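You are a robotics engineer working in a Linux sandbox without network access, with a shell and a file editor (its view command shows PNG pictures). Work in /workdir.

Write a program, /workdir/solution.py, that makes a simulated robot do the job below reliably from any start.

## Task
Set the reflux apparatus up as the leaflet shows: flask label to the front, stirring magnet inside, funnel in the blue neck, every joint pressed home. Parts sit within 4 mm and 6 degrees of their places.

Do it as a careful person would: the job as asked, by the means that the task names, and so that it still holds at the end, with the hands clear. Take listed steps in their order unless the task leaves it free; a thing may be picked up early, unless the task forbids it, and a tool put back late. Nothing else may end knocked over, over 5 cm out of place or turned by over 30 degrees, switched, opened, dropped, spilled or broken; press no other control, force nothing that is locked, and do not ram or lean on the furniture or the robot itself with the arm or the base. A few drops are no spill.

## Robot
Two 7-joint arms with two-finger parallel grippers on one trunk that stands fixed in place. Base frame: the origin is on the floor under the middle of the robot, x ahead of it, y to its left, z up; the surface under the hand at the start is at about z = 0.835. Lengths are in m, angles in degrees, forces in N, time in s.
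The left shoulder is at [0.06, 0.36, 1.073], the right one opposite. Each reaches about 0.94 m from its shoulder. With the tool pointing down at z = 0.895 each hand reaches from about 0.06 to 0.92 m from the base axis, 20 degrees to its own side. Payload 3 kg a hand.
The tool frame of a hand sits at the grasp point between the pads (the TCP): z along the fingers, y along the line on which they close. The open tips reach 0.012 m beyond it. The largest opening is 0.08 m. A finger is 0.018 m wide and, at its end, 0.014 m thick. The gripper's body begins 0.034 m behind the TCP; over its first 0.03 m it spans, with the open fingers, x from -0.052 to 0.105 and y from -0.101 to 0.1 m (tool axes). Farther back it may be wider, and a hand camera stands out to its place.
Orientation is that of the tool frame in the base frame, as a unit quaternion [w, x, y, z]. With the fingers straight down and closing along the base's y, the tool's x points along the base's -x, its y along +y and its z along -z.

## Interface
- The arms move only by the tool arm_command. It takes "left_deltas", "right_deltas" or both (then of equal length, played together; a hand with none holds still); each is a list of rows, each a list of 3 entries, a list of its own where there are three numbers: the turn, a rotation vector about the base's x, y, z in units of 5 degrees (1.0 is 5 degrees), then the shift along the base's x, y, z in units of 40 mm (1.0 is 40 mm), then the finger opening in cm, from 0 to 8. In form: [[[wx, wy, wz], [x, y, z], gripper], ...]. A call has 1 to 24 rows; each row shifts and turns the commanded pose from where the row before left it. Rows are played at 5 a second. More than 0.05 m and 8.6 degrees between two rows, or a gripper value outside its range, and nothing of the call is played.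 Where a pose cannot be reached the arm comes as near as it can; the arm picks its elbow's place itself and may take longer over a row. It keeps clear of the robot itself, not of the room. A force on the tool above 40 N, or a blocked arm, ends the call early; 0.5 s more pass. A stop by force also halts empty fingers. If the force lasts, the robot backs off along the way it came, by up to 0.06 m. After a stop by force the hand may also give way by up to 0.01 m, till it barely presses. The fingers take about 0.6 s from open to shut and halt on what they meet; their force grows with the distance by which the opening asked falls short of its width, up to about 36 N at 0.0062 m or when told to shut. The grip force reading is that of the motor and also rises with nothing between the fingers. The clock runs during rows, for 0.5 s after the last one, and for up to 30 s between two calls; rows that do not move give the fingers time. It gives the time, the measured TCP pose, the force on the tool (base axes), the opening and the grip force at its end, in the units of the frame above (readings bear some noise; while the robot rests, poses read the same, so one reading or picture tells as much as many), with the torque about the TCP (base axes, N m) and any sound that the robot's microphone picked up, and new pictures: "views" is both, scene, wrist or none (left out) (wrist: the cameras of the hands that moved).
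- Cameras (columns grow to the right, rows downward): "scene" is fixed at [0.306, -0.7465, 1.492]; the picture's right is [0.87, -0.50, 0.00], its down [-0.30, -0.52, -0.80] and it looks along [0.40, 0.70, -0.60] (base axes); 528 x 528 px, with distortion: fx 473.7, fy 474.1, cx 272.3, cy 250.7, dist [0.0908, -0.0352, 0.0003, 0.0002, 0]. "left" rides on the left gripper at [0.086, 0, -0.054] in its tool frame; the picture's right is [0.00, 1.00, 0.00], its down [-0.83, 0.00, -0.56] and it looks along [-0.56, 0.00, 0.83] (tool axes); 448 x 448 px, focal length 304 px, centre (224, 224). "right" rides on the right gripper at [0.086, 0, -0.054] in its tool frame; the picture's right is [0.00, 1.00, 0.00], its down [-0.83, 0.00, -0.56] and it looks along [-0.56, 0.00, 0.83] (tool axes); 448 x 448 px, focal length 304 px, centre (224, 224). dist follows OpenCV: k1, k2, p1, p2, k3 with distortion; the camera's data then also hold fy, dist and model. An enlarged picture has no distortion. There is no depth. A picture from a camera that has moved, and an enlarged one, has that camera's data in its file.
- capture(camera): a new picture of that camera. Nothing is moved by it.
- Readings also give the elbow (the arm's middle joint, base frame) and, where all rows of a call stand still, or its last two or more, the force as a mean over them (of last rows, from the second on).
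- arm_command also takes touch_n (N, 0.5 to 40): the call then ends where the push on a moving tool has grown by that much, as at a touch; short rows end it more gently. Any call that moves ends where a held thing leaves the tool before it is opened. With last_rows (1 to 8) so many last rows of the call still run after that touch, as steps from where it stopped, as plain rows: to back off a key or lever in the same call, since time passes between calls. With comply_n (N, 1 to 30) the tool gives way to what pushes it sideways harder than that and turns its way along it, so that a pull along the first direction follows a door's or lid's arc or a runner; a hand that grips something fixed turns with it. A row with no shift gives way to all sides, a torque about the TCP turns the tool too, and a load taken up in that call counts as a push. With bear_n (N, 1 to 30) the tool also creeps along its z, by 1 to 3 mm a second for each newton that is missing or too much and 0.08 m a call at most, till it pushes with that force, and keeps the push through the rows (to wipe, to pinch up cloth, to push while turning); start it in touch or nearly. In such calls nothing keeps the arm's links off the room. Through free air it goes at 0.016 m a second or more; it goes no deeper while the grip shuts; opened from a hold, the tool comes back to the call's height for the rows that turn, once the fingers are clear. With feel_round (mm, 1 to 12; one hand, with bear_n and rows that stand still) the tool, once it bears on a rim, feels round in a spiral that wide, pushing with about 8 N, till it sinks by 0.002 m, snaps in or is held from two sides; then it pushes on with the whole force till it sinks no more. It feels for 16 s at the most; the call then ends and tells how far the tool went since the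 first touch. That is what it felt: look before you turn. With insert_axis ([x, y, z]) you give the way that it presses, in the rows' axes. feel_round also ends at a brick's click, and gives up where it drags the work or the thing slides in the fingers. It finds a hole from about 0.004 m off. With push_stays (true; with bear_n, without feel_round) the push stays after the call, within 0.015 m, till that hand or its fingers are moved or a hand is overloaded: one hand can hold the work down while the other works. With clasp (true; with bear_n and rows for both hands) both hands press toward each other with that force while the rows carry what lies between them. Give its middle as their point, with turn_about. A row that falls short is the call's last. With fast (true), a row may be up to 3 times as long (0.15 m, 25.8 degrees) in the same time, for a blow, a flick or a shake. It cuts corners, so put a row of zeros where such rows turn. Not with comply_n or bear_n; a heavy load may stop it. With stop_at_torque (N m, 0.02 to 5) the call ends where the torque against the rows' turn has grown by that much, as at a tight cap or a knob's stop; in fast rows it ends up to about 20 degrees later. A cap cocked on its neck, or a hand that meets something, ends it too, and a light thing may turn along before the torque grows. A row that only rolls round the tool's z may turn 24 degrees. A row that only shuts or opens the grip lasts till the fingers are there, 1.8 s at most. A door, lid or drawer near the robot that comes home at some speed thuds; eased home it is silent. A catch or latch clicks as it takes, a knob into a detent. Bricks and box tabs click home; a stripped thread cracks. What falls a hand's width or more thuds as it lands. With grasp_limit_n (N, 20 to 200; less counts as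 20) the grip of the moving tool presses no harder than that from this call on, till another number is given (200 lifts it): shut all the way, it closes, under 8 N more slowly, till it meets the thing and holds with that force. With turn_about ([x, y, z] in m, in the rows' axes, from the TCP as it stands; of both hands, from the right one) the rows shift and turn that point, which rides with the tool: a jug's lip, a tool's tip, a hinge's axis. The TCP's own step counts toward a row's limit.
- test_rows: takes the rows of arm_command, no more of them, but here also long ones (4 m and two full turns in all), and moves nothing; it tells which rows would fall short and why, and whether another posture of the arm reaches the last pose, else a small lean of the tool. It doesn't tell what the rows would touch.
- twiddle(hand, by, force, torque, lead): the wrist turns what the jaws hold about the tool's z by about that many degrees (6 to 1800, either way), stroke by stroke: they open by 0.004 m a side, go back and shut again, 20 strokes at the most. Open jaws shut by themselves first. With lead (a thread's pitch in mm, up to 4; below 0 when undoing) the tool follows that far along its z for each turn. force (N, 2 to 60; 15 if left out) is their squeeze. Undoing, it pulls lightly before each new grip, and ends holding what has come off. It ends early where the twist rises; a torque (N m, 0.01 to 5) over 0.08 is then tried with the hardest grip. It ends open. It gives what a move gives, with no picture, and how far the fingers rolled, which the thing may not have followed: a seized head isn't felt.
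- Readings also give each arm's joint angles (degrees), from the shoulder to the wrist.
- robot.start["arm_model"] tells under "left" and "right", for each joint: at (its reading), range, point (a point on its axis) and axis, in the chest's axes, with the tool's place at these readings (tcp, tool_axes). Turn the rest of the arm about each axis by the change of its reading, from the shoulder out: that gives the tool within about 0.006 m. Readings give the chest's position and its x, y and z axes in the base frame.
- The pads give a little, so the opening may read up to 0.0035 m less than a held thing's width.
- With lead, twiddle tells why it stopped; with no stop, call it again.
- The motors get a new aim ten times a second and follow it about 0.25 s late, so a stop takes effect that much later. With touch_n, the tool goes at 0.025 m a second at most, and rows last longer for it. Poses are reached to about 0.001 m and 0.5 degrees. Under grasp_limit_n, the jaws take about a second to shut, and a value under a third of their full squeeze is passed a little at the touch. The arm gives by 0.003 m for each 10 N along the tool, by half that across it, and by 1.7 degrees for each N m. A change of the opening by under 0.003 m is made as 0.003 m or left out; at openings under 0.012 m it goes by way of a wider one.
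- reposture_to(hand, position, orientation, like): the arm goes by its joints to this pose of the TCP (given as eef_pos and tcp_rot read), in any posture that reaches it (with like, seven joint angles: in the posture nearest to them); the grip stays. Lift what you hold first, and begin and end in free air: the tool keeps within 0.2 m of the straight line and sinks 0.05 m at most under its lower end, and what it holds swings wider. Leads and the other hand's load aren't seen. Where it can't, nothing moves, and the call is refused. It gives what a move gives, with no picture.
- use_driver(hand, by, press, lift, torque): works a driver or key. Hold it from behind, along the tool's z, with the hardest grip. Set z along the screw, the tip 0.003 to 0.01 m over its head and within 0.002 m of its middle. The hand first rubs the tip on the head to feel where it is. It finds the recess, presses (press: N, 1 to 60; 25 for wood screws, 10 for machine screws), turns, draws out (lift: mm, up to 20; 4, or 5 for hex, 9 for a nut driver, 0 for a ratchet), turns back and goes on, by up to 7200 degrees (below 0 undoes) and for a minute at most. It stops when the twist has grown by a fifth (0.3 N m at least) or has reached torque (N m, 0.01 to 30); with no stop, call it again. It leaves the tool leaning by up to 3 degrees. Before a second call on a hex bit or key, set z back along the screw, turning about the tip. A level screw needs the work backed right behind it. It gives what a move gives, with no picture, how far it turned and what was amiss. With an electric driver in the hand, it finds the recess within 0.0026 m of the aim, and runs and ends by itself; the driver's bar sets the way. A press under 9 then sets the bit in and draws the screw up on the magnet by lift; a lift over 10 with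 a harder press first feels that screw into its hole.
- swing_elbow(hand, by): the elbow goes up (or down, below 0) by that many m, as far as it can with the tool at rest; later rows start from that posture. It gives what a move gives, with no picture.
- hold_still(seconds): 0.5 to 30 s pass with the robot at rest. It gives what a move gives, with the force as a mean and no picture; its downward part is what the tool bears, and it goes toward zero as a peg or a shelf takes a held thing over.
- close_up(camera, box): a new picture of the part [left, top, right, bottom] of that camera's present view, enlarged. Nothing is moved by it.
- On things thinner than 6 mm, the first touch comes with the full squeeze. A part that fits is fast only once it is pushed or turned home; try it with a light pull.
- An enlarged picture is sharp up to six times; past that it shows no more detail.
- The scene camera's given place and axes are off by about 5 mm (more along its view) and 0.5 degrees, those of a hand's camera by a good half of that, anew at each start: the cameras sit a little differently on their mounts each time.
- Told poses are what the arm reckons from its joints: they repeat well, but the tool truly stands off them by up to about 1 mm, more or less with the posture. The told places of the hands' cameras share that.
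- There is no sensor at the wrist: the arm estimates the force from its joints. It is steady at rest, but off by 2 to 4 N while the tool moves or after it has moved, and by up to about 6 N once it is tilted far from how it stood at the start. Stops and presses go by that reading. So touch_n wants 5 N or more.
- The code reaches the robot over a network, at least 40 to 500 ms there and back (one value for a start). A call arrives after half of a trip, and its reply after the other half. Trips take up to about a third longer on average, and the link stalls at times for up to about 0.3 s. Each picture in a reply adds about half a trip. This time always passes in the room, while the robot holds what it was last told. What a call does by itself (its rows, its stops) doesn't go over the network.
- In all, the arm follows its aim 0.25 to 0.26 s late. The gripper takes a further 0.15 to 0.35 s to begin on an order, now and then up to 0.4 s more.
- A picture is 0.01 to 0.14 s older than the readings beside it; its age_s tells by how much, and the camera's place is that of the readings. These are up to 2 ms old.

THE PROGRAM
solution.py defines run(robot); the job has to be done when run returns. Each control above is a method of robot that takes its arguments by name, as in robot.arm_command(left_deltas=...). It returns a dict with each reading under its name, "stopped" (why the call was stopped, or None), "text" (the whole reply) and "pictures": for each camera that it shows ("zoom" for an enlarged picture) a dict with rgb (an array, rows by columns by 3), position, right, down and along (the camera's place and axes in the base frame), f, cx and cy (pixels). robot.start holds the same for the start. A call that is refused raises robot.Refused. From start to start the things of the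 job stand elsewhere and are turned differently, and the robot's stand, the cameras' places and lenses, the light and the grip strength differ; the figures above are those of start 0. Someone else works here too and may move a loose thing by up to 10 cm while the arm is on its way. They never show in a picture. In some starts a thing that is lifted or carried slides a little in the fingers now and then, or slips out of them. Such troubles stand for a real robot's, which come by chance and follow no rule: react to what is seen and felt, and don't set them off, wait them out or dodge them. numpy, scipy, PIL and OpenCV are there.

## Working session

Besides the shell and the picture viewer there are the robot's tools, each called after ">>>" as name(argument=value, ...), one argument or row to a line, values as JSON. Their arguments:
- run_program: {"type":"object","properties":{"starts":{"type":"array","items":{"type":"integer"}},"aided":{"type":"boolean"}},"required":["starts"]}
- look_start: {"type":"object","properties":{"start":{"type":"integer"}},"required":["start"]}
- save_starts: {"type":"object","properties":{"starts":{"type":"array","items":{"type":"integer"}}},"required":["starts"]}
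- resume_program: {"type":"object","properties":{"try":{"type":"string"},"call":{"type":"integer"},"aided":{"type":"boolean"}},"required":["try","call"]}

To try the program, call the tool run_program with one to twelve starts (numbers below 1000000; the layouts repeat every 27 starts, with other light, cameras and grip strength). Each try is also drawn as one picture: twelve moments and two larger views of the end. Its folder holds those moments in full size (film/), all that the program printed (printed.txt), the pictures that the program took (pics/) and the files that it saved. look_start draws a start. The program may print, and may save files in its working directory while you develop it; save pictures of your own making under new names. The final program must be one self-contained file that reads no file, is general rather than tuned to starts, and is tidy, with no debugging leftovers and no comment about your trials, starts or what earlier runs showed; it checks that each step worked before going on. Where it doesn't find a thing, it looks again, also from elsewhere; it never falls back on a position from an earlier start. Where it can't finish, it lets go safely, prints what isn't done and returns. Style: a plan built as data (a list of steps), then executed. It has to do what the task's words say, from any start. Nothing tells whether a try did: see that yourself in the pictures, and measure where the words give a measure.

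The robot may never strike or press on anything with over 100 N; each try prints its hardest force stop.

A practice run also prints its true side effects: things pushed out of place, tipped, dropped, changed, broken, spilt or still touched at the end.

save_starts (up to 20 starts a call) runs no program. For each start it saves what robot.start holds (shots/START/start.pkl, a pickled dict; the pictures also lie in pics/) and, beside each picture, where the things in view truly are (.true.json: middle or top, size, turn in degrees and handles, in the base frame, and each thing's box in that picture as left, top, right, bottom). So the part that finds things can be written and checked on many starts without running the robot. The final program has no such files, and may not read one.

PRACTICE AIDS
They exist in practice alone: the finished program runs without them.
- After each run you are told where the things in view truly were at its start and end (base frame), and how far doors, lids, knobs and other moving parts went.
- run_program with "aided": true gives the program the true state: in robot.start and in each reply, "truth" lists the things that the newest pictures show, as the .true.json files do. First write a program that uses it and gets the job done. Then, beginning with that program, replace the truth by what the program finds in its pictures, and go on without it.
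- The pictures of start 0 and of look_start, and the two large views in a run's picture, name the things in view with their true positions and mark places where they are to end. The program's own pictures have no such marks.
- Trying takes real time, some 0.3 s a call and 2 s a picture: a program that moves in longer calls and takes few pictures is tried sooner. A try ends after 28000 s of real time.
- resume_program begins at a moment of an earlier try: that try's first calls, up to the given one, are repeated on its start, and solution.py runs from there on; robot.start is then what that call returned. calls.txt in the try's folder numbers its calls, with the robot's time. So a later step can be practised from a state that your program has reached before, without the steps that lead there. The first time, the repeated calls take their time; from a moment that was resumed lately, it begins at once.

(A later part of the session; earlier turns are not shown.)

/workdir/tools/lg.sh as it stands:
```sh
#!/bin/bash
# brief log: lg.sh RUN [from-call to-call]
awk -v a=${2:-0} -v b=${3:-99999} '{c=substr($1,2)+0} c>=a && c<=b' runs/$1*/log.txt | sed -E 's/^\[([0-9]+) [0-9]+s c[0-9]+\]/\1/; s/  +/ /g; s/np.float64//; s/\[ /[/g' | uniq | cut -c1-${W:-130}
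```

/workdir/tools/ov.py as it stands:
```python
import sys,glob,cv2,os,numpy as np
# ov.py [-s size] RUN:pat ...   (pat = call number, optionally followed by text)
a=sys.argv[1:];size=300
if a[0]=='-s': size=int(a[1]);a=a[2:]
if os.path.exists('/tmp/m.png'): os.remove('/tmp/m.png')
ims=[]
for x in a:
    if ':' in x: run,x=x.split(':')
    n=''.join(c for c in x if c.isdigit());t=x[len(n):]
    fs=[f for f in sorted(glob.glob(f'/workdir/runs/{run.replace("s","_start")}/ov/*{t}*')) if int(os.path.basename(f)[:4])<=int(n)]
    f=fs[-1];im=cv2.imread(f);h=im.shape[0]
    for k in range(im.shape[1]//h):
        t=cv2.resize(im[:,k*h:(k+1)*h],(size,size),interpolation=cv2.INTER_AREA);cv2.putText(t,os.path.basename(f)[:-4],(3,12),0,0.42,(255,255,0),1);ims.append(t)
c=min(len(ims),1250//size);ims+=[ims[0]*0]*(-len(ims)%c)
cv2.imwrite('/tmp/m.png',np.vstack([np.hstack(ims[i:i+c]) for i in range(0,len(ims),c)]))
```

>>> run_program(
  starts=[28,30,31,32,33,34,35,36,37,38,40,41],
  aided=true,
)

```text
start 28: the program ran to its end; ended at 2813 s after 1543 calls; force stops 0; side effects: none; picture: runs/035_start28/film.png
truly, at the start (base frame, m): heating block middle [0.792, -0.078, 0.864], turned -13.0 degrees; stirring magnet middle [0.626, -0.415, 0.868], turned -90.0 degrees; dial thermometer middle [0.905, 0.073, 0.852], turned 133.0 degrees; three-neck flask middle [0.736, 0.113, 0.884], turned -105.0 degrees; thermometer adaptor middle [0.674, -0.134, 0.845], turned 19.0 degrees; rubber sleeve middle [0.622, -0.356, 0.872], turned -97.0 degrees; stem thermometer middle [0.776, 0.251, 0.925], turned -90.0 degrees; dropping funnel middle [0.725, -0.192, 0.904], turned -80.0 degrees; funnel stopper middle [0.783, -0.193, 0.847], turned 74.0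 degrees; coil condenser middle [0.826, -0.413, 0.848], turned 142.0 degrees; drying tube middle [0.851, -0.189, 0.847], turned -66.0 degrees; vented bung middle [0.852, -0.27, 0.845], turned -5.0 degrees; bench balance tare key middle [0.703, 0.471, 0.939], slid to -0.0 (shut 0.0, open 0.002)
truly, at the end (base frame, m): heating block middle [0.643, -0.048, 0.864], turned -89.0 degrees; stirring magnet middle [0.653, -0.054, 0.851], turned 79.0 degrees; dial thermometer middle [0.587, -0.101, 0.886], turned 132.0 degrees; three-neck flask middle [0.645, -0.048, 0.911], turned -89.0 degrees; thermometer adaptor middle [0.645, -0.086, 0.968], turned -120.0 degrees; rubber sleeve middle [0.645, -0.086, 0.992], turned 163.0 degrees; stem thermometer middle [0.645, -0.085, 0.96], turned 145.0 degrees; dropping funnel middle [0.642, -0.01, 1.014], turned -87.0 degrees; funnel stopper middle [0.644, -0.01, 1.08], turned 153.0 degrees; coil condenser middle [0.654, -0.048, 1.035], turned -91.0 degrees; drying tube middle [0.645, -0.048, 1.143], turned -158.0 degrees; vented bung middle [0.705, -0.16, 0.845], turned 80.0 degrees
truly, parts that move: bench balance tare key slides from 0 (shut) to 2 (open) mm: -0 at the start, -0 to -0 on the way, -0 at the end; spares drawer slides from 0 (shut) to 350 (open) mm: 0 at the start, 0 to 0 on the way, 0 at the end
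Not done, because the drying tube is not where it was: bung

start 30: the program ran to its end; ended at 1087 s after 691 calls; force stops 0; side effects: none; picture: runs/035_start30/film.png
truly, at the start (base frame, m): heating block middle [0.795, -0.07, 0.864], turned -90.0 degrees; stirring magnet middle [0.679, -0.307, 0.868], turned 132.0 degrees; dial thermometer middle [0.827, 0.21, 0.852], turned 105.0 degrees; three-neck flask middle [0.751, 0.104, 0.884], turned 179.0 degrees; thermometer adaptor middle [0.87, -0.416, 0.845], turned -93.0 degrees; rubber sleeve middle [0.659, -0.413, 0.872], turned 150.0 degrees; stem thermometer middle [0.826, 0.251, 0.925], turned -90.0 degrees; dropping funnel middle [0.788, -0.17, 0.849], turned 68.0 degrees; funnel stopper middle [0.717, -0.328, 0.845], turned -175.0 degrees; coil condenser middle [0.685, -0.098, 0.848], turned 164.0 degrees; drying tube middle [0.852, -0.253, 0.847], turned -111.0 degrees; vented bung middle [0.726, -0.251, 0.845], turned -142.0 degrees
truly, at the end (base frame, m): heating block middle [0.689, -0.045, 0.864], turned -91.0 degrees; stirring magnet middle [0.685, -0.029, 0.851], turned -119.0 degrees; dial thermometer middle [0.632, -0.095, 0.886], turned -148.0 degrees; three-neck flask middle [0.691, -0.045, 0.911], turned -91.0 degrees; thermometer adaptor middle [0.69, -0.083, 0.968], turned -176.0 degrees; rubber sleeve middle [0.659, -0.413, 0.872], turned 150.0 degrees; stem thermometer middle [0.826, 0.251, 0.925], turned -90.0 degrees; dropping funnel middle [0.685, -0.507, 0.849], turned 90.0 degrees; funnel stopper middle [0.717, -0.328, 0.845], turned -175.0 degrees; coil condenser middle [0.731, 0.349, 0.848], turned 120.0 degrees; drying tube middle [0.852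, -0.253, 0.847], turned -111.0 degrees; vented bung middle [0.726, -0.251, 0.845], turned -142.0 degrees; spares drawer middle [0.791, -0.154, 0.68], slid to 0.0 (shut 0.0, open 0.35); leaflet middle [1.054, -0.228, 0.968], turned -83.0 degrees
truly, parts that move: bench balance tare key slides from 0 (shut) to 2 (open) mm: -0 at the start, -0 to -0 on the way, -0 at the end; spares drawer slides from 0 (shut) to 350 (open) mm: 0 at the start, 0 to 0 on the way, 0 at the end; weighing drawer slides from 0 (shut) to 350 (open) mm: 0 at the start, 0 to 0 on the way, 0 at the end
Not done, because the left hand finds no free way: sleeve on

start 31: the program ran to its end; ended at 1921 s after 1140 calls; force stops 0; side effects: none; picture: runs/035_start31/film.png
truly, at the start (base frame, m): heating block middle [0.944, 0.099, 0.864], turned -88.0 degrees; stirring magnet middle [0.616, -0.377, 0.868], turned -9.0 degrees; dial thermometer middle [0.818, 0.274, 0.852], turned -64.0 degrees; three-neck flask middle [0.689, 0.032, 0.884], turned -128.0 degrees; thermometer adaptor middle [0.785, -0.313, 0.845], turned 66.0 degrees; rubber sleeve middle [0.629, -0.482, 0.872], turned -9.0 degrees; stem thermometer middle [0.776, 0.201, 0.925], turned -90.0 degrees; dropping funnel middle [0.733, -0.31, 0.917], turned -90.0 degrees; funnel stopper middle [0.643, -0.188, 0.845], turned -42.0 degrees; coil condenser middle [0.777, -0.158, 0.848], turned -21.0 degrees; drying tube middle [0.665, -0.35, 0.847], turned -87.0 degrees; vented bung middle [0.631, -0.096, 0.845], turned 25.0 degrees; bench balance tare key middle [0.703, 0.421, 0.939], slid to -0.0 (shut 0.0, open 0.002); bench balance middle [0.83, 0.505, 0.918], turned -90.0 degrees; leaflet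 middle [1.022, -0.291, 0.968], turned -90.0 degrees
truly, at the end (base frame, m): heating block middle [0.755, -0.029, 0.864], turned -89.0 degrees; stirring magnet middle [0.756, -0.029, 0.851], turned 91.0 degrees; dial thermometer middle [0.699, -0.081, 0.886], turned -98.0 degrees; three-neck flask middle [0.757, -0.029, 0.911], turned -89.0 degrees; thermometer adaptor middle [0.758, -0.067, 0.968], turned -125.0 degrees; rubber sleeve middle [0.758, -0.067, 0.992], turned 74.0 degrees; stem thermometer middle [0.758, -0.067, 0.96], turned -119.0 degrees; dropping funnel middle [0.754, 0.009, 1.014], turned -89.0 degrees; funnel stopper middle [0.626, -0.161, 0.853], turned 63.0 degrees; coil condenser middle [0.844, -0.311, 0.848], turned 0.0 degrees; drying tube middle [0.665, -0.35, 0.847], turned -87.0 degrees; vented bung middle [0.635, 0.088, 0.845], turned 101.0 degrees
truly, parts that move: bench balance tare key slides from 0 (shut) to 2 (open) mm: -0 at the start, -0 to -0 on the way, -0 at the end; spares drawer slides from 0 (shut) to 350 (open) mm: 0 at the start, 0 to 0 on the way, 0 at the end
Not done, because the fingers cannot get at the stopper: sto

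start 32: the program ran to its end; ended at 2057 s after 1145 calls; force stops 0; side effects: none; picture: runs/035_start32/film.png
truly, at the start (base frame, m): heating block middle [0.743, -0.03, 0.864], turned -90.0 degrees; stirring magnet middle [0.614, -0.293, 0.868], turned -69.0 degrees; dial thermometer middle [0.712, 0.074, 0.852], turned 60.0 degrees; three-neck flask middle [0.685, 0.214, 0.884], turned -26.0 degrees; thermometer adaptor middle [0.622, 0.061, 0.845], turned -14.0 degrees; rubber sleeve middle [0.625, -0.348, 0.872], turned -114.0 degrees; stem thermometer middle [0.776, 0.301, 0.925], turned -90.0 degrees; dropping funnel middle [0.58, -0.249, 0.862], turned 49.0 degrees; funnel stopper middle [0.606, -0.07, 0.846], turned -7.0 degrees; coil condenser middle [0.782, -0.152, 0.918], turned -8.0 degrees; drying tube middle [0.605, -0.023, 0.847], turned -33.0 degrees; vented bung middle [0.816, 0.089, 0.845], turned 126.0 degrees; bench balance tare key middle [0.703, 0.521, 0.939], slid to -0.0 (shut 0.0, open 0.002)
truly, at the end (base frame, m): heating block middle [0.751, 0.024, 0.864], turned -91.0 degrees; stirring magnet middle [0.766, 0.029, 0.851], turned -147.0 degrees; dial thermometer middle [0.693, -0.026, 0.886], turned 121.0 degrees; three-neck flask middle [0.753, 0.024, 0.911], turned -92.0 degrees; thermometer adaptor middle [0.622, 0.061, 0.845], turned -14.0 degrees; rubber sleeve middle [0.625, -0.348, 0.872], turned -114.0 degrees; stem thermometer middle [0.776, 0.301, 0.925], turned -90.0 degrees; dropping funnel middle [0.58, -0.249, 0.862], turned 49.0 degrees; funnel stopper middle [0.606, -0.07, 0.846], turned -7.0 degrees; coil condenser middle [0.654, 0.171, 0.847], turned 30.0 degrees; drying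 tube middle [0.605, -0.023, 0.847], turned -33.0 degrees; vented bung middle [0.61, 0.14, 0.845], turned -40.0 degrees
truly, parts that move: bench balance tare key slides from 0 (shut) to 2 (open) mm: -0 at the start, -0 to -0 on the way, -0 at the end; weighing drawer slides from 0 (shut) to 350 (open) mm: 0 at the start, 0 to 0 on the way, 0 at the end; spares drawer slides from 0 (shut) to 350 (open) mm: 0 at the start, 0 to 0 on the way, 0 at the end
Not done, because the fingers cannot get at the magnet: stir

start 33: the program ran to its end; ended at 2212 s after 1357 calls; force stops 0; side effects: none; picture: runs/035_start33/film.png
truly, at the start (base frame, m): heating block middle [0.609, -0.167, 0.864], turned 175.0 degrees; stirring magnet middle [0.625, -0.54, 0.868], turned -90.0 degrees; dial thermometer middle [0.847, -0.034, 0.852], turned 139.0 degrees; three-neck flask middle [0.658, 0.024, 0.884], turned -152.0 degrees; thermometer adaptor middle [0.79, -0.383, 0.845], turned 24.0 degrees; rubber sleeve middle [0.623, -0.502, 0.872], turned -90.0 degrees; stem thermometer middle [0.776, 0.151, 0.925], turned -90.0 degrees; dropping funnel middle [0.711, -0.285, 0.904], turned 82.0 degrees; funnel stopper middle [0.722, -0.206, 0.845], turned 138.0 degrees; coil condenser middle [0.858, -0.305, 0.848], turned 25.0 degrees; drying tube middle [0.767, -0.287, 0.847], turned -28.0 degrees; vented bung middle [0.83, -0.439, 0.845], turned 92.0 degrees; bench balance tare key middle [0.703, 0.371, 0.939], slid to -0.0 (shut 0.0, open 0.002); bench balance middle [0.83, 0.455, 0.918], turned -90.0 degrees
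truly, at the end (base frame, m): heating block middle [0.637, -0.08, 0.864], turned -91.0 degrees; dial thermometer middle [0.58, -0.131, 0.886], turned -167.0 degrees; three-neck flask middle [0.639, -0.08, 0.911], turned -92.0 degrees; thermometer adaptor middle [0.637, -0.118, 0.968], turned -111.0 degrees; stem thermometer middle [0.637, -0.118, 0.96], turned 160.0 degrees; dropping funnel middle [0.637, -0.042, 1.014], turned -90.0 degrees; funnel stopper middle [0.64, -0.042, 1.08], turned -50.0 degrees; coil condenser middle [0.648, -0.081, 1.035], turned -94.0 degrees; drying tube middle [0.639, -0.08, 1.143], turned -108.0 degrees; vented bung middle [0.639, -0.08, 1.189], turned 127.0 degrees; bench balance tare key middle [0.703, 0.371, 0.939], slid to -0.0 (shut 0.0, open 0.002)
truly, parts that move: bench balance tare key slides from 0 (shut) to 2 (open) mm: -0 at the start, -0 to -0 on the way, -0 at the end; weighing drawer slides from 0 (shut) to 350 (open) mm: 0 at the start, 0 to 0 on the way, 0 at the end; spares drawer slides from 0 (shut) to 350 (open) mm: 0 at the start, 0 to 0 on the way, 0 at the end

start 34: the program ran to its end; ended at 1138 s after 511 calls; force stops 0; side effects: none; picture: runs/035_start34/film.png
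truly, at the start (base frame, m): heating block middle [0.743, -0.03, 0.864], turned -90.0 degrees; stirring magnet middle [0.625, -0.39, 0.868], turned -90.0 degrees; dial thermometer middle [0.898, 0.124, 0.852], turned -63.0 degrees; three-neck flask middle [0.697, 0.14, 0.884], turned -25.0 degrees; thermometer adaptor middle [0.625, -0.118, 0.845], turned -86.0 degrees; rubber sleeve middle [0.621, -0.333, 0.872], turned -98.0 degrees; stem thermometer middle [0.776, 0.301, 0.925], turned -90.0 degrees; dropping funnel middle [0.739, -0.136, 0.85], turned -107.0 degrees; funnel stopper middle [0.782, -0.225, 0.845], turned -88.0 degrees; coil condenser middle [0.857, -0.19, 0.848], turned -179.0 degrees; drying tube middle [0.684, -0.4, 0.847], turned 97.0 degrees; vented bung middle [0.604, -0.077, 0.845], turned 46.0 degrees; bench balance tare key middle [0.703, 0.521, 0.939], slid to -0.0 (shut 0.0, open 0.002)
truly, at the end (base frame, m): 
truly, parts that move: bench balance tare key slides from 0 (shut) to 2 (open) mm: -0 at the start, -0 to -0 on the way, -0 at the end; weighing drawer slides from 0 (shut) to 350 (open) mm: 0 at the start, 0 to 0 on the way, 0 at the end; spares drawer slides from 0 (shut) to 350 (open) mm: 0 at the start, 0 to 0 on the way, 0 at the end
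Not done, because the fingers cannot get at the stopper: sti

start 35: the program ran to its end; ended at 1054 s after 432 calls; force stops 0; side effects: none; picture: runs/035_start35/film.png
truly, at the start (base frame, m): heating block middle [0.683, -0.011, 0.864], turned -152.0 degrees; stirring magnet middle [0.675, -0.39, 0.868], turned -90.0 degrees; dial thermometer middle [0.655, 0.252, 0.852], turned -23.0 degrees; three-neck flask middle [0.792, 0.178, 0.902], turned -118.0 degrees; thermometer adaptor middle [0.835, -0.341, 0.845], turned 64.0 degrees; rubber sleeve middle [0.678, -0.302, 0.872], turned -106.0 degrees; stem thermometer middle [0.826, 0.301, 0.925], turned -90.0 degrees; dropping funnel middle [0.789, -0.137, 0.849], turned -61.0 degrees; funnel stopper middle [0.856, -0.061, 0.845], turned 79.0 degrees; coil condenser middle [0.613, -0.326, 0.848], turned -176.0 degrees; drying tube middle [0.72, -0.14, 0.847], turned -18.0 degrees; vented bung middle [0.683, -0.137, 0.845], turned -78.0 degrees; bench balance tare key middle [0.753, 0.521, 0.939], slid to -0.0 (shut 0.0, open 0.002)
truly, at the end (base frame, m): heating block middle [0.686, 0.024, 0.864], turned -91.0 degrees; dial thermometer middle [0.629, -0.027, 0.886], turned 131.0 degrees; three-neck flask middle [0.687, 0.024, 0.911], turned -91.0 degrees; thermometer adaptor middle [0.831, -0.358, 0.845], turned 79.0 degrees; rubber sleeve middle [0.678, -0.302, 0.872], turned -106.0 degrees; stem thermometer middle [0.826, 0.301, 0.925], turned -90.0 degrees; dropping funnel middle [0.789, -0.137, 0.849], turned -61.0 degrees; funnel stopper middle [0.856, -0.061, 0.845], turned 79.0 degrees; coil condenser middle [0.613, -0.326, 0.848], turned -176.0 degrees; drying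 tube middle [0.662, -0.46, 0.847], turned 91.0 degrees; vented bung middle [0.681, -0.137, 0.845], turned -110.0 degrees
truly, parts that move: bench balance tare key slides from 0 (shut) to 2 (open) mm: -0 at the start, -0 to -0 on the way, -0 at the end; spares drawer slides from 0 (shut) to 350 (open) mm: 0 at the start, 0 to 0 on the way, 0 at the end
Not done, because the fingers cannot get at the adaptor: ada

start 36: the program ran to its end; ended at 1564 s after 1004 calls; force stops 0; side effects: none; picture: runs/035_start36/film.png
truly, at the start (base frame, m): heating block middle [0.799, -0.06, 0.864], turned -179.0 degrees; stirring magnet middle [0.625, -0.44, 0.868], turned -90.0 degrees; dial thermometer middle [0.605, -0.055, 0.852], turned 129.0 degrees; three-neck flask middle [0.697, 0.115, 0.884], turned -133.0 degrees; thermometer adaptor middle [0.821, -0.181, 0.845], turned 81.0 degrees; rubber sleeve middle [0.616, -0.382, 0.872], turned -79.0 degrees; stem thermometer middle [0.776, 0.251, 0.925], turned -90.0 degrees; dropping funnel middle [0.738, -0.188, 0.849], turned 75.0 degrees; funnel stopper middle [0.66, -0.393, 0.846], turned 134.0 degrees; coil condenser middle [0.835, -0.457, 0.848], turned -57.0 degrees; drying tube middle [0.782, -0.389, 0.847], turned -91.0 degrees; vented bung middle [0.843, -0.313, 0.845], turned -7.0 degrees; bench balance tare key middle [0.703, 0.471, 0.939], slid to -0.0 (shut 0.0, open 0.002)
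truly, at the end (base frame, m): heating block middle [0.716, -0.038, 0.864], turned -91.0 degrees; dial thermometer middle [0.658, -0.088, 0.886], turned -165.0 degrees; three-neck flask middle [0.717, -0.038, 0.911], turned -91.0 degrees; thermometer adaptor middle [0.717, -0.076, 0.968], turned -95.0 degrees; rubber sleeve middle [0.717, -0.076, 0.992], turned -147.0 degrees; stem thermometer middle [0.717, -0.076, 0.96], turned -42.0 degrees; dropping funnel middle [0.715, 0.0, 1.014], turned -93.0 degrees; funnel stopper middle [0.718, 0.0, 1.08], turned 171.0 degrees; coil condenser middle [0.726, -0.039, 1.035], turned -92.0 degrees; drying tube middle [0.717, -0.038, 1.143], turned 162.0 degrees; vented bung middle [0.717, -0.038, 1.189], turned 140.0 degrees
truly, parts that move: bench balance tare key slides from 0 (shut) to 2 (open) mm: -0 at the start, -0 to -0 on the way, -0 at the end; weighing drawer slides from 0 (shut) to 350 (open) mm: 0 at the start, 0 to 0 on the way, 0 at the end; spares drawer slides from 0 (shut) to 350 (open) mm: 0 at the start, 0 to 0 on the way, 0 at the end

start 37: the program ran to its end; ended at 1810 s after 1150 calls; force stops 0; side effects: none; picture: runs/035_start37/film.png
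truly, at the start (base frame, m): heating block middle [0.823, -0.092, 0.864], turned 93.0 degrees; stirring magnet middle [0.632, -0.421, 0.868], turned -172.0 degrees; dial thermometer middle [0.853, 0.25, 0.852], turned -163.0 degrees; three-neck flask middle [0.793, 0.061, 0.884], turned -18.0 degrees; thermometer adaptor middle [0.584, -0.435, 0.845], turned -128.0 degrees; rubber sleeve middle [0.625, -0.294, 0.872], turned -59.0 degrees; stem thermometer middle [0.776, 0.251, 0.925], turned -90.0 degrees; dropping funnel middle [0.737, -0.202, 0.849], turned -82.0 degrees; funnel stopper middle [0.569, -0.227, 0.845], turned 157.0 degrees; coil condenser middle [0.821, -0.313, 0.848], turned 148.0 degrees; drying tube middle [0.629, -0.167, 0.847], turned -37.0 degrees; vented bung middle [0.698, -0.1, 0.845], turned 174.0 degrees
truly, at the end (base frame, m): heating block middle [0.753, -0.098, 0.864], turned -91.0 degrees; dial thermometer middle [0.695, -0.148, 0.886], turned -156.0 degrees; three-neck flask middle [0.754, -0.098, 0.911], turned -91.0 degrees; thermometer adaptor middle [0.754, -0.135, 0.968], turned -80.0 degrees; rubber sleeve middle [0.754, -0.135, 0.992], turned -108.0 degrees; stem thermometer middle [0.754, -0.135, 0.96], turned -101.0 degrees; dropping funnel middle [0.752, -0.059, 1.014], turned -91.0 degrees; funnel stopper middle [0.755, -0.06, 1.08], turned -162.0 degrees; coil condenser middle [0.763, -0.098, 1.035], turned -92.0 degrees; drying tube middle [0.754, -0.098, 1.143], turned 157.0 degrees; vented bung middle [0.754, -0.098, 1.189], turned -166.0 degrees; bench balance tare key middle [0.703, 0.471, 0.939], slid to -0.0 (shut 0.0, open 0.002)
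truly, parts that move: bench balance tare key slides from 0 (shut) to 2 (open) mm: -0 at the start, -0 to -0 on the way, -0 at the end; weighing drawer slides from 0 (shut) to 350 (open) mm: 0 at the start, 0 to 0 on the way, 0 at the end; spares drawer slides from 0 (shut) to 350 (open) mm: 0 at the start, 0 to 0 on the way, 0 at the end

start 38: the program ran to its end; ended at 2029 s after 1139 calls; force stops 0; side effects: rfx stir bar on the floor; picture: runs/035_start38/film.png
truly, at the start (base frame, m): heating block middle [0.644, -0.056, 0.864], turned -175.0 degrees; stirring magnet middle [0.625, -0.39, 0.868], turned -90.0 degrees; dial thermometer middle [0.586, 0.139, 0.852], turned -137.0 degrees; three-neck flask middle [0.722, 0.175, 0.902], turned -62.0 degrees; thermometer adaptor middle [0.699, 0.055, 0.845], turned 61.0 degrees; rubber sleeve middle [0.62, -0.309, 0.872], turned -77.0 degrees; stem thermometer middle [0.776, 0.301, 0.925], turned -90.0 degrees; dropping funnel middle [0.733, -0.21, 0.917], turned -90.0 degrees; funnel stopper middle [0.677, -0.226, 0.847], turned 105.0 degrees; coil condenser middle [0.823, 0.0, 0.848], turned 36.0 degrees; drying tube middle [0.824, -0.36, 0.847], turned 134.0 degrees; vented bung middle [0.827, -0.311, 0.845], turned 1.0 degrees; bench balance tare key middle [0.703, 0.521, 0.939], slid to -0.0 (shut 0.0, open 0.002)
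truly, at the end (base frame, m): heating block middle [0.636, -0.032, 0.864], turned -90.0 degrees; dial thermometer middle [0.581, -0.084, 0.886], turned 106.0 degrees; three-neck flask middle [0.638, -0.032, 0.911], turned -90.0 degrees; thermometer adaptor middle [0.637, 0.39, 0.845], turned 0.0 degrees; rubber sleeve middle [0.62, -0.309, 0.872], turned -77.0 degrees; dropping funnel middle [0.733, -0.21, 0.917], turned -90.0 degrees; funnel stopper middle [0.677, -0.226, 0.847], turned 105.0 degrees; coil condenser middle [0.714, 0.198, 0.848], turned 90.0 degrees; drying tube middle [0.824, -0.36, 0.847], turned 134.0 degrees; vented bung middle [0.827, -0.311, 0.845], turned 1.0 degrees
truly, parts that move: bench balance tare key slides from 0 (shut) to 2 (open) mm: -0 at the start, -0 to -0 on the way, -0 at the end; weighing drawer slides from 0 (shut) to 350 (open) mm: 0 at the start, 0 to 0 on the way, 0 at the end; spares drawer slides from 0 (shut) to 350 (open) mm: 0 at the start, 0 to 0 on the way, 0 at the end
Not done, because the magnet is not to be found: stirring ma

start 40: the program ran to its end; ended at 1573 s after 1013 calls; force stops 0; side effects: none; picture: runs/035_start40/film.png
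truly, at the start (base frame, m): heating block middle [0.887, 0.113, 0.864], turned 95.0 degrees; stirring magnet middle [0.625, -0.39, 0.868], turned -90.0 degrees; dial thermometer middle [0.768, 0.377, 0.852], turned 79.0 degrees; three-neck flask middle [0.67, 0.226, 0.884], turned 131.0 degrees; thermometer adaptor middle [0.811, -0.139, 0.845], turned -117.0 degrees; rubber sleeve middle [0.638, -0.327, 0.872], turned -92.0 degrees; stem thermometer middle [0.776, 0.301, 0.925], turned -90.0 degrees; dropping funnel middle [0.75, -0.139, 0.85], turned 71.0 degrees; funnel stopper middle [0.587, -0.028, 0.845], turned -161.0 degrees; coil condenser middle [0.579, -0.144, 0.848], turned -7.0 degrees; drying tube middle [0.806, -0.392, 0.847], turned -111.0 degrees; vented bung middle [0.815, -0.301, 0.845], turned -82.0 degrees
truly, at the end (base frame, m): heating block middle [0.655, 0.034, 0.864], turned -92.0 degrees; stirring magnet middle [0.65, 0.034, 0.851], turned 144.0 degrees; dial thermometer middle [0.598, -0.016, 0.886], turned 141.0 degrees; three-neck flask middle [0.656, 0.034, 0.911], turned -92.0 degrees; thermometer adaptor middle [0.655, -0.004, 0.968], turned -16.0 degrees; rubber sleeve middle [0.655, -0.004, 0.992], turned 160.0 degrees; stem thermometer middle [0.655, -0.004, 0.96], turned -112.0 degrees; dropping funnel middle [0.655, 0.072, 1.014], turned -92.0 degrees; funnel stopper middle [0.657, 0.072, 1.08], turned 94.0 degrees; coil condenser middle [0.665, 0.033, 1.035], turned -94.0 degrees; drying tube middle [0.656, 0.034, 1.143], turned -118.0 degrees; vented bung middle [0.656, 0.034, 1.189], turned 130.0 degrees; bench balance tare key middle [0.703, 0.521, 0.939], slid to -0.0 (shut 0.0, open 0.002)
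truly, parts that move: bench balance tare key slides from 0 (shut) to 2 (open) mm: -0 at the start, -0 to -0 on the way, -0 at the end; weighing drawer slides from 0 (shut) to 350 (open) mm: 0 at the start, 0 to 0 on the way, 0 at the end; spares drawer slides from 0 (shut) to 350 (open) mm: 0 at the start, 0 to 0 on the way, 0 at the end

start 41: the program ran to its end; ended at 1450 s after 833 calls; force stops 0; side effects: none; picture: runs/035_start41/film.png
truly, at the start (base frame, m): heating block middle [0.807, -0.021, 0.864], turned -118.0 degrees; stirring magnet middle [0.625, -0.44, 0.868], turned -90.0 degrees; dial thermometer middle [0.788, 0.204, 0.852], turned 115.0 degrees; three-neck flask middle [0.692, 0.146, 0.884], turned -175.0 degrees; thermometer adaptor middle [0.578, -0.454, 0.845], turned -29.0 degrees; rubber sleeve middle [0.673, -0.384, 0.845], turned 81.0 degrees; stem thermometer middle [0.776, 0.251, 0.925], turned -90.0 degrees; dropping funnel middle [0.773, -0.145, 0.849], turned 49.0 degrees; funnel stopper middle [0.631, -0.11, 0.845], turned -172.0 degrees; coil condenser middle [0.564, -0.2, 0.848], turned 119.0 degrees; drying tube middle [0.681, -0.324, 0.847], turned 3.0 degrees; vented bung middle [0.705, -0.149, 0.845], turned 136.0 degrees; bench balance tare key middle [0.703, 0.471, 0.939], slid to -0.0 (shut 0.0, open 0.002); bench balance middle [0.83, 0.555, 0.918], turned -90.0 degrees
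truly, at the end (base frame, m): heating block middle [0.704, 0.018, 0.864], turned -91.0 degrees; stirring magnet middle [0.699, 0.018, 0.851], turned 85.0 degrees; dial thermometer middle [0.645, -0.033, 0.886], turned -164.0 degrees; three-neck flask middle [0.705, 0.018, 0.911], turned -91.0 degrees; thermometer adaptor middle [0.578, -0.454, 0.845], turned -29.0 degrees; rubber sleeve middle [0.673, -0.384, 0.845], turned 81.0 degrees; stem thermometer middle [0.776, 0.251, 0.925], turned -90.0 degrees; dropping funnel middle [0.773, -0.145, 0.849], turned 49.0 degrees; funnel stopper middle [0.631, -0.11, 0.845], turned -172.0 degrees; coil condenser middle [0.564, -0.2, 0.848], turned 119.0 degrees; drying tube middle [0.681, -0.324, 0.847], turned 3.0 degrees; vented bung middle [0.705, -0.149, 0.845], turned 136.0 degrees
truly, parts that move: bench balance tare key slides from 0 (shut) to 2 (open) mm: -0 at the start, -0 to -0 on the way, -0 at the end; spares drawer slides from 0 (shut) to 350 (open) mm: 0 at the start, 0 to 0 on the way, 0 at the end
Not done, because the magnet is not to be found: stirring ma
```

```bash
cd /workdir; cat > tools/sm.sh <<'E'
#!/bin/bash
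# sm.sh RUN [from to]: short log
W=${W:-130} tools/lg.sh "$@" | grep -vE ' refit | gw | search | host | held | sunk | inserted | lined |HEARD'
E
chmod +x tools/sm.sh; for d in runs/035_start*; do echo $d $(tail -1 $d/log.txt) $(grep changed $d/log.txt | cut -d']' -f2); done; W=150 tools/lg.sh 035_start41 215 420 | grep -v ' gw '
```

```text
runs/035_start28 [1543 2813s c603] END real 4489s open 0 rss 287 changed 0.001
runs/035_start30 [691 1087s c494] END real 3180s open 0 rss 304 changed 0.000
runs/035_start31 [1140 1921s c657] END real 3932s open 0 rss 287 changed 0.000
runs/035_start32 [1145 2057s c1117] END real 4521s open 0 rss 306 changed 0.000
runs/035_start33 [1357 2212s c773] END real 4329s open 0 rss 284 changed 0.332
runs/035_start34 [511 1138s c722] END real 3676s open 0 rss 285
runs/035_start35 [432 1053s c579] END real 3254s open 0 rss 285 changed 0.138
runs/035_start36 [1004 1564s c478] END real 3497s open 0 rss 287 changed 0.230
runs/035_start37 [1150 1810s c509] END real 3697s open 0 rss 285 changed 0.237
runs/035_start38 [1139 2029s c634] END real 3949s open 0 rss 301 changed 0.005
runs/035_start40 [1013 1573s c508] END real 3542s open 0 rss 286 changed 0.029
runs/035_start41 [833 1450s c462] END real 3115s open 0 rss 304 changed 0.000
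217 refit dial q0.50 4.7mm 4.7d err[0 -1 8]
217 refit dial q0.57 6.9mm 4.6d err[0 2 8]
220 refit dial q0.57 0.6mm 0.7d err[0 2 8]
222 refit dial q0.63 0.5mm 1.4d err[-1 1 8]
225 held dial q0.73 tip [-0.2 -1.9 -19.3] 12.5d w30.4 err[0 0 -1]
246 host block q0.89 [0.9 0.83 0.98 nan] [-0.3 1. 0.2] 0.2d
247 held dial q0.74 tip [-1.9 -2.3 0.4] 2.0d w30.4 err[0 0 0]
248 lined right tilt80 cost0.00 keyNone open52
253 sunk tip-seat [0.2 -0.3 35.1] 0.2d w30.4
255 inserted tip-seat [0.5 -0.3 1.7] 0.2d
259 refit dial q0.73 1.5mm 1.0d err[0 -1 -1]
259 STEP stirring magnet into the flask
259 take magnet right tilt0 cost1.07 key(False, 17, 0) open30
272 refit magnet q0.72 0.9mm 2.1d err[0 0 0]
274 refit magnet q0.69 0.7mm 0.5d err[0 -1 -1]
276 refit magnet q0.40 0.4mm 0.6d err[0 -1 0]
276 refit magnet q0.23 5.4mm 8.6d err[-1 -6 0]
279 held magnet q0.89 tip [0. -1.3 -0.7] 1.4d w8.4 err[-1 -2 -1]
298 host flask q0.75 [0.76 0.76 0.76 0.64] [0.5 -1.4 -1.2] 0.0d
299 held magnet q0.56 tip [0. -1.1 -0.4] 0.6d w8.4 err[0 0 0]
300 lined right tilt1 cost0.01 keyNone open30
305 sunk tip-seat [-0.1 0.3 2. ] 0.2d w8.4
305 inserted tip-seat [-0.1 0.3 2. ] 0.2d
307 HEARD thud
308 changed 0.000
389 search magnet 14 q0.62 m0.39 [986.7 -113. 957.1] [0.88 0.34 0.33] 171 err[288 -131 106]
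408 search magnet 3 q0.64 m0.43 [1098.7 -112.4 840.4] [1. 0.01 0. ] 91 err[400 -130 -11]
408 !! Trouble the magnet has missed the flask
408 !! Hemmed the fingers cannot get at the magnet
```

```bash
cd /workdir; python3 - <<'E'
import cv2,glob,numpy as np
ims=[]
for f in sorted(glob.glob('runs/035_start*/ov/*drop.jpg')):
    im=cv2.resize(cv2.imread(f),(400,200),interpolation=cv2.INTER_AREA);cv2.putText(im,f[14:16],(3,14),0,.5,(0,255,255),1);ims.append(im)
ims+=[ims[0]*0]*(-len(ims)%3)
cv2.imwrite('/tmp/m.png',np.vstack([np.hstack(ims[i:i+3]) for i in range(0,len(ims),3)]))
E
for s in 28 30 31 32 38; do echo == $s; W=130 tools/lg.sh 035_start$s | grep -A9 changed | grep -v ' gw ' | head -9; done
```

```text
== 28
507 changed 0.001
591 search magnet 14 q0.51 m0.36 [950.6 -485.2 897.3] [0.43 -0.01 0.9 ] -47 err[298 -431 46]
606 search magnet 3 q0.41 m0.33 [935.4 -482.1 868. ] [-0.6 0.36 -0.71] 134 err[282 -428 17]
624 search magnet 6 q0.39 m0.40 [966.4 -484.6 920. ] [-0.52 0.02 -0.85] 34 err[313 -431 69]
624 STEP adaptor into the red neck
624 take adaptor right tilt0 cost0.34 key(False, 79, 0) open41
635 refit adaptor q0.87 1.3mm 0.7d err[-1 -1 1]
635 refit adaptor q0.51 0.9mm 1.6d err[-2 -1 0]
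637 refit adaptor q0.89 0.3mm 0.1d err[-2 0 0]
== 30
481 changed 0.000
565 search magnet 14 q0.93 m0.71 [624.4 -509. 846.7] [1. -0. -0.09] -50 err[-61 -480 -4]
578 search magnet 3 q0.45 m0.02 [688.8 -388.2 862.5] [-0.55 0.58 -0.6 ] 104 err[4 -359 12]
588 search magnet 6 q0.58 m0.05 [689.7 -388.3 860.4] [-0.52 0.52 -0.67] 47 err[5 -359 9]
588 STEP adaptor into the red neck
588 take adaptor right tilt15 cost1.35 key(True, 63, 0) open67
594 refit adaptor q0.97 1.1mm 0.6d err[0 0 2]
594 refit adaptor q0.41 0.4mm 2.0d err[0 0 1]
596 refit adaptor q0.97 0.3mm 0.1d err[0 0 2]
== 31
437 changed 0.000
522 search magnet 14 q0.39 m0.03 [639.8 -451.7 868.1] [0.4 -0.29 -0.87] 35 err[-116 -423 17]
522 STEP adaptor into the red neck
522 take funnel right tilt75 cost0.55 key(False, 119, (105.0)) open40
531 refit funnel q0.64 2.1mm 0.6d err[0 1 0] yaw-1
531 refit funnel q0.61 0.6mm 11.9d err[0 1 -1] yaw-7
531 refit funnel q0.61 0.3mm 6.3d err[0 1 0] yaw-6
531 refit funnel q0.63 0.2mm 5.7d err[0 1 0] yaw-1
531 refit funnel q0.64 0.3mm 5.7d err[0 1 0] yaw-0
== 32
521 changed 0.000
600 search magnet 14 q0.63 m0.39 [942.1 -39.8 944.2] [0.43 -0.02 0.9 ] -176 err[176 -69 93]
619 search magnet 3 q0.52 m0.37 [1058.5 -32.4 840.6] [1. 0.08 0. ] 96 err[292 -61 -10]
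634 search magnet 6 q0.54 m0.45 [1059.1 -32.7 840.4] [1. 0.08 0.01] -86 err[293 -62 -11]
634 !! Trouble the magnet has missed the flask
634 !! Hemmed the fingers cannot get at the magnet
650 search magnet 3 q0.63 m0.40 [1063.6 -33.1 839.9] [-1. -0.03 0. ] 91 err[298 -62 -11]
668 search magnet 6 q0.62 m0.36 [1064.4 -33.2 837.2] [1. 0.05 0.03] -90 err[298 -62 -14]
745 search magnet 14 q0.66 m0.49 [1060.1 -33.4 840. ] [1. 0.03 -0. ] -88 err[294 -62 -11]
== 38
490 changed 0.005
493 !! NoWay the left hand finds no free way
579 search magnet 14 q0.41 m0.32 [979.5 -19.3 915.3] [0.85 0.03 0.53] -162 err[740 153 910]
595 search magnet 3 q0.41 m0.33 [982.4 -19.7 917.9] [0.51 -0.02 0.86] -146 err[742 152 913]
607 search magnet 6 q0.50 m0.45 [1000.6 -18. 947.9] [-0.68 -0.55 0.48] 89 err[761 154 943]
607 !! Hemmed the fingers cannot get at the magnet
618 search magnet 3 q0.00 m0.00 [0. 0. 0.] [0. 0. 1.] 0 err[-240 172 -5]
631 search magnet 6 q0.00 m0.00 [0. 0. 0.] [0. 0. 1.] 0 err[-240 172 -5]
710 search magnet 14 q0.57 m0.35 [994. -21.3 940.4] [-0.78 -0.54 -0.31] -162 err[754 151 935]
```

View /tmp/m.png

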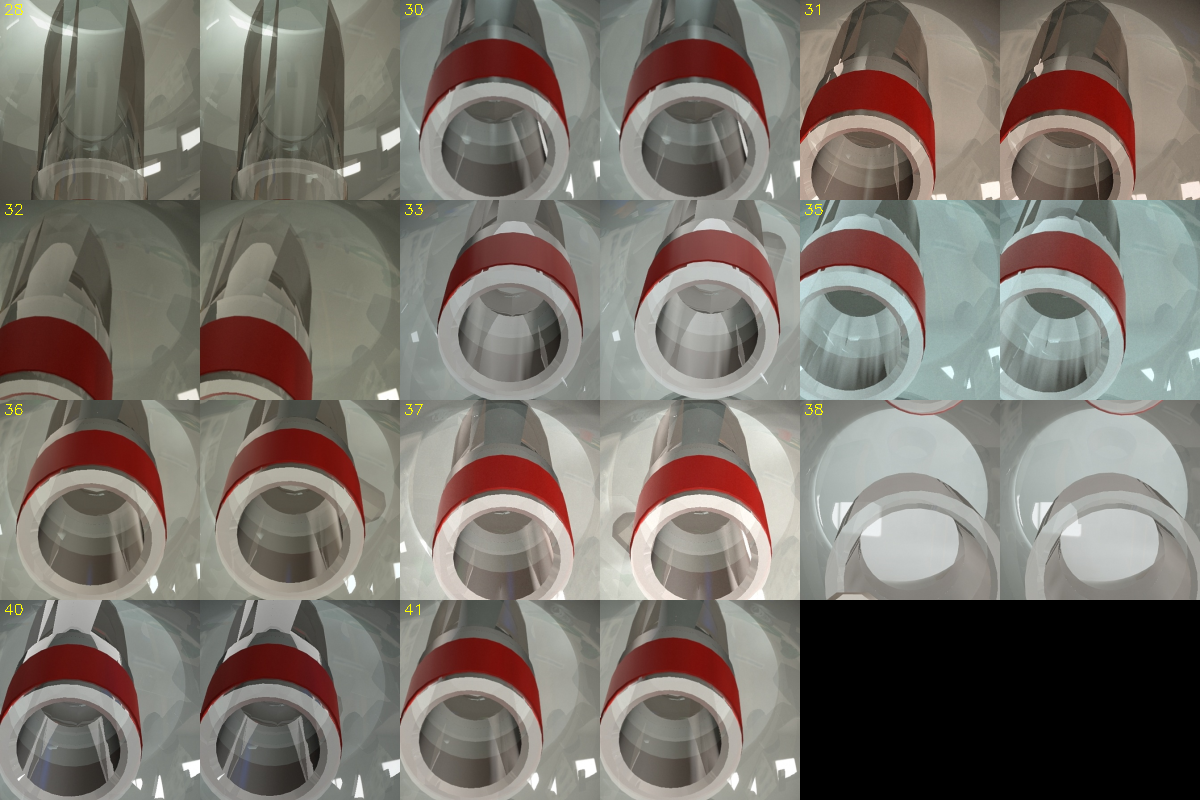

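```bash
cd /workdir; W=150 tools/lg.sh 035_start38 400 495 | grep -v ' gw '; echo; tools/sm.sh 035_start34 | cut -c1-110 | head -70
```

```text
402 host flask q0.73 [0.73 0.67 0.75 0.7 ] [0.1 0. -0. ] 0.0d
403 held magnet q0.19 tip [0. 0. 0.] 0.0d w8.3 err[-14 24 2]
407 !! NoWay the left hand finds no free way
414 !! NoWay the left hand finds no free way
418 !! NoWay the left hand finds no free way
422 !! NoWay the left hand finds no free way
440 host flask q0.78 [0.75 0.69 0.84 0.78] [-0.2 0. 0.2] 0.1d
441 held magnet q0.38 tip [0.7 -8.5 -5.5] 1.4d w8.3 err[-14 16 -4]
459 host flask q0.79 [0.85 0.8 0.76 0.7 ] [0.1 -0.1 -0. ] 0.0d
460 held magnet q0.34 tip [2.9 -10.4 -4.9] 13.7d w8.3 err[-11 6 -9]
478 host flask q0.79 [0.76 0.7 0.84 0.79] [-0. 0.1 -0. ] 0.0d
479 held magnet q0.29 tip [2. -7.9 -5.6] 2.9d w8.3 err[-10 -4 -16]
484 !! NoWay the left hand finds no free way
484 lined right tilt37 cost0.04 keyNone open30
487 sunk tip-seat [-0.3 -0. 1.4] 1.8d w8.3
487 inserted tip-seat [-0.3 -0. 1.4] 1.8d
489 HEARD thud, thud
490 changed 0.005
493 !! NoWay the left hand finds no free way

0 STEP find the parts
79 STEP set the heating block up
79 goal [694.9 30.1 835. ] ['flask', 'funnel']
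79 take flask left tilt16 cost0.60 key(False, 168, (105.0)) open40
98 put_down flask [659.9 390.1 835. ]
110 take funnel right tilt6 cost0.78 key(False, 127, (75.0)) open40
125 !! Replan the plan no longer fits
125 take funnel right tilt5 cost0.59 key(False, 125, (90.0)) open40
139 put_down funnel [809.9 -290.4 850. ]
147 drag right 1.78 78.0mm 0.1d
161 STEP flask into the block, label to the front
161 take flask left tilt0 cost0.15 key(False, 45, (330.0)) open50
225 pressed [1] locked 1 [] tip-seat [0.9 0.3 -0. ] 0.5d
228 STEP dial thermometer into the block's well
228 take dial left tilt15 cost0.94 key(False, 35, 0) open52
284 STEP stirring magnet into the flask
284 nudge magnet right 1.73 4 30.0mm 0.0d
302 !! Trouble the magnet is not where it was
314 nudge magnet right 1.73 4 30.0mm 0.0d
319 !! Replan the plan no longer fits
319 nudge condenser right 1.84 17 136.9mm 30.0d
336 take condenser right tilt8 cost0.77 key(False, 170, (300.0)) open40
346 !! Replan the plan no longer fits
346 nudge condenser right 1.88 2 10.0mm 0.0d
357 nudge condenser right 1.88 2 10.0mm 0.0d
373 nudge condenser right 1.88 2 10.0mm 0.0d
389 nudge stopper right 1.91 6 40.0mm 15.0d
402 take stopper right tilt2 cost0.58 key(False, 32, 0) open43
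406 !! Trouble the stopper is not where it was
420 nudge magnet right 0.10 6 7.7mm 45.0d
425 !! Trouble the magnet is not where it was
438 !! Hemmed the fingers cannot get at the stopper
454 !! Hemmed the fingers cannot get at the stopper
467 !! Hemmed the fingers cannot get at the stopper
482 !! Hemmed the fingers cannot get at the stopper
494 !! Hemmed the fingers cannot get at the stopper
507 !! Hemmed the fingers cannot get at the stopper
507 !! Not done, because the fingers cannot get at the stopper: stirring magnet into the flask; adaptor into t
511 END real 3676s open 0 rss 285
```

```bash
cd /workdir; W=150 tools/lg.sh 035_start38 350 403 | grep -v ' gw '; echo; W=150 tools/lg.sh 035_start34 284 320;  python3 tools/ov.py -s 300 035s38:385held 035s38:403held 035s34:292 035s34:302
```

```text
353 host flask q0.73 [0.76 0.73 0.69 0.73] [0.3 -0.3 -0.2] 0.0d
354 held magnet q0.30 tip [-4.9 11.7 12.9] 26.0d w8.3 err[-15 22 12]
354 !! Replan the plan no longer fits
382 host flask q0.73 [0.76 0.68 0.73 0.67] [-0.5 0.3 0.4] 0.0d
383 held magnet q0.24 tip [0. 0. 0.] 0.0d w8.3 err[-14 24 2]
402 host flask q0.73 [0.73 0.67 0.75 0.7 ] [0.1 0. -0. ] 0.0d
403 held magnet q0.19 tip [0. 0. 0.] 0.0d w8.3 err[-14 24 2]

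284 refit dial q0.70 1.3mm 0.7d err[0 -1 0]
284 STEP stirring magnet into the flask
284 nudge magnet right 1.73 4 30.0mm 0.0d
296 refit magnet q0.50 2.9mm 9.5d err[218 225 -22]
296 refit magnet q0.81 39.1mm 3.7d err[204 225 -58]
302 refit magnet q0.03 1.6mm 5.0d err[174 226 -22]
302 refit magnet q0.15 18.8mm 5.9d err[161 217 -13]
302 !! Trouble the magnet is not where it was
314 search magnet 3 q0.83 m0.71 [842.5 -166.6 840.1] [-1. -0.1 0. ] 94 err[218 223 -28]
314 nudge magnet right 1.73 4 30.0mm 0.0d
319 refit magnet q0.50 1.9mm 2.7d err[218 225 -28]
319 refit magnet q0.55 2.8mm 11.5d err[220 225 -28]
319 !! Replan the plan no longer fits
319 nudge condenser right 1.84 17 136.9mm 30.0d
```

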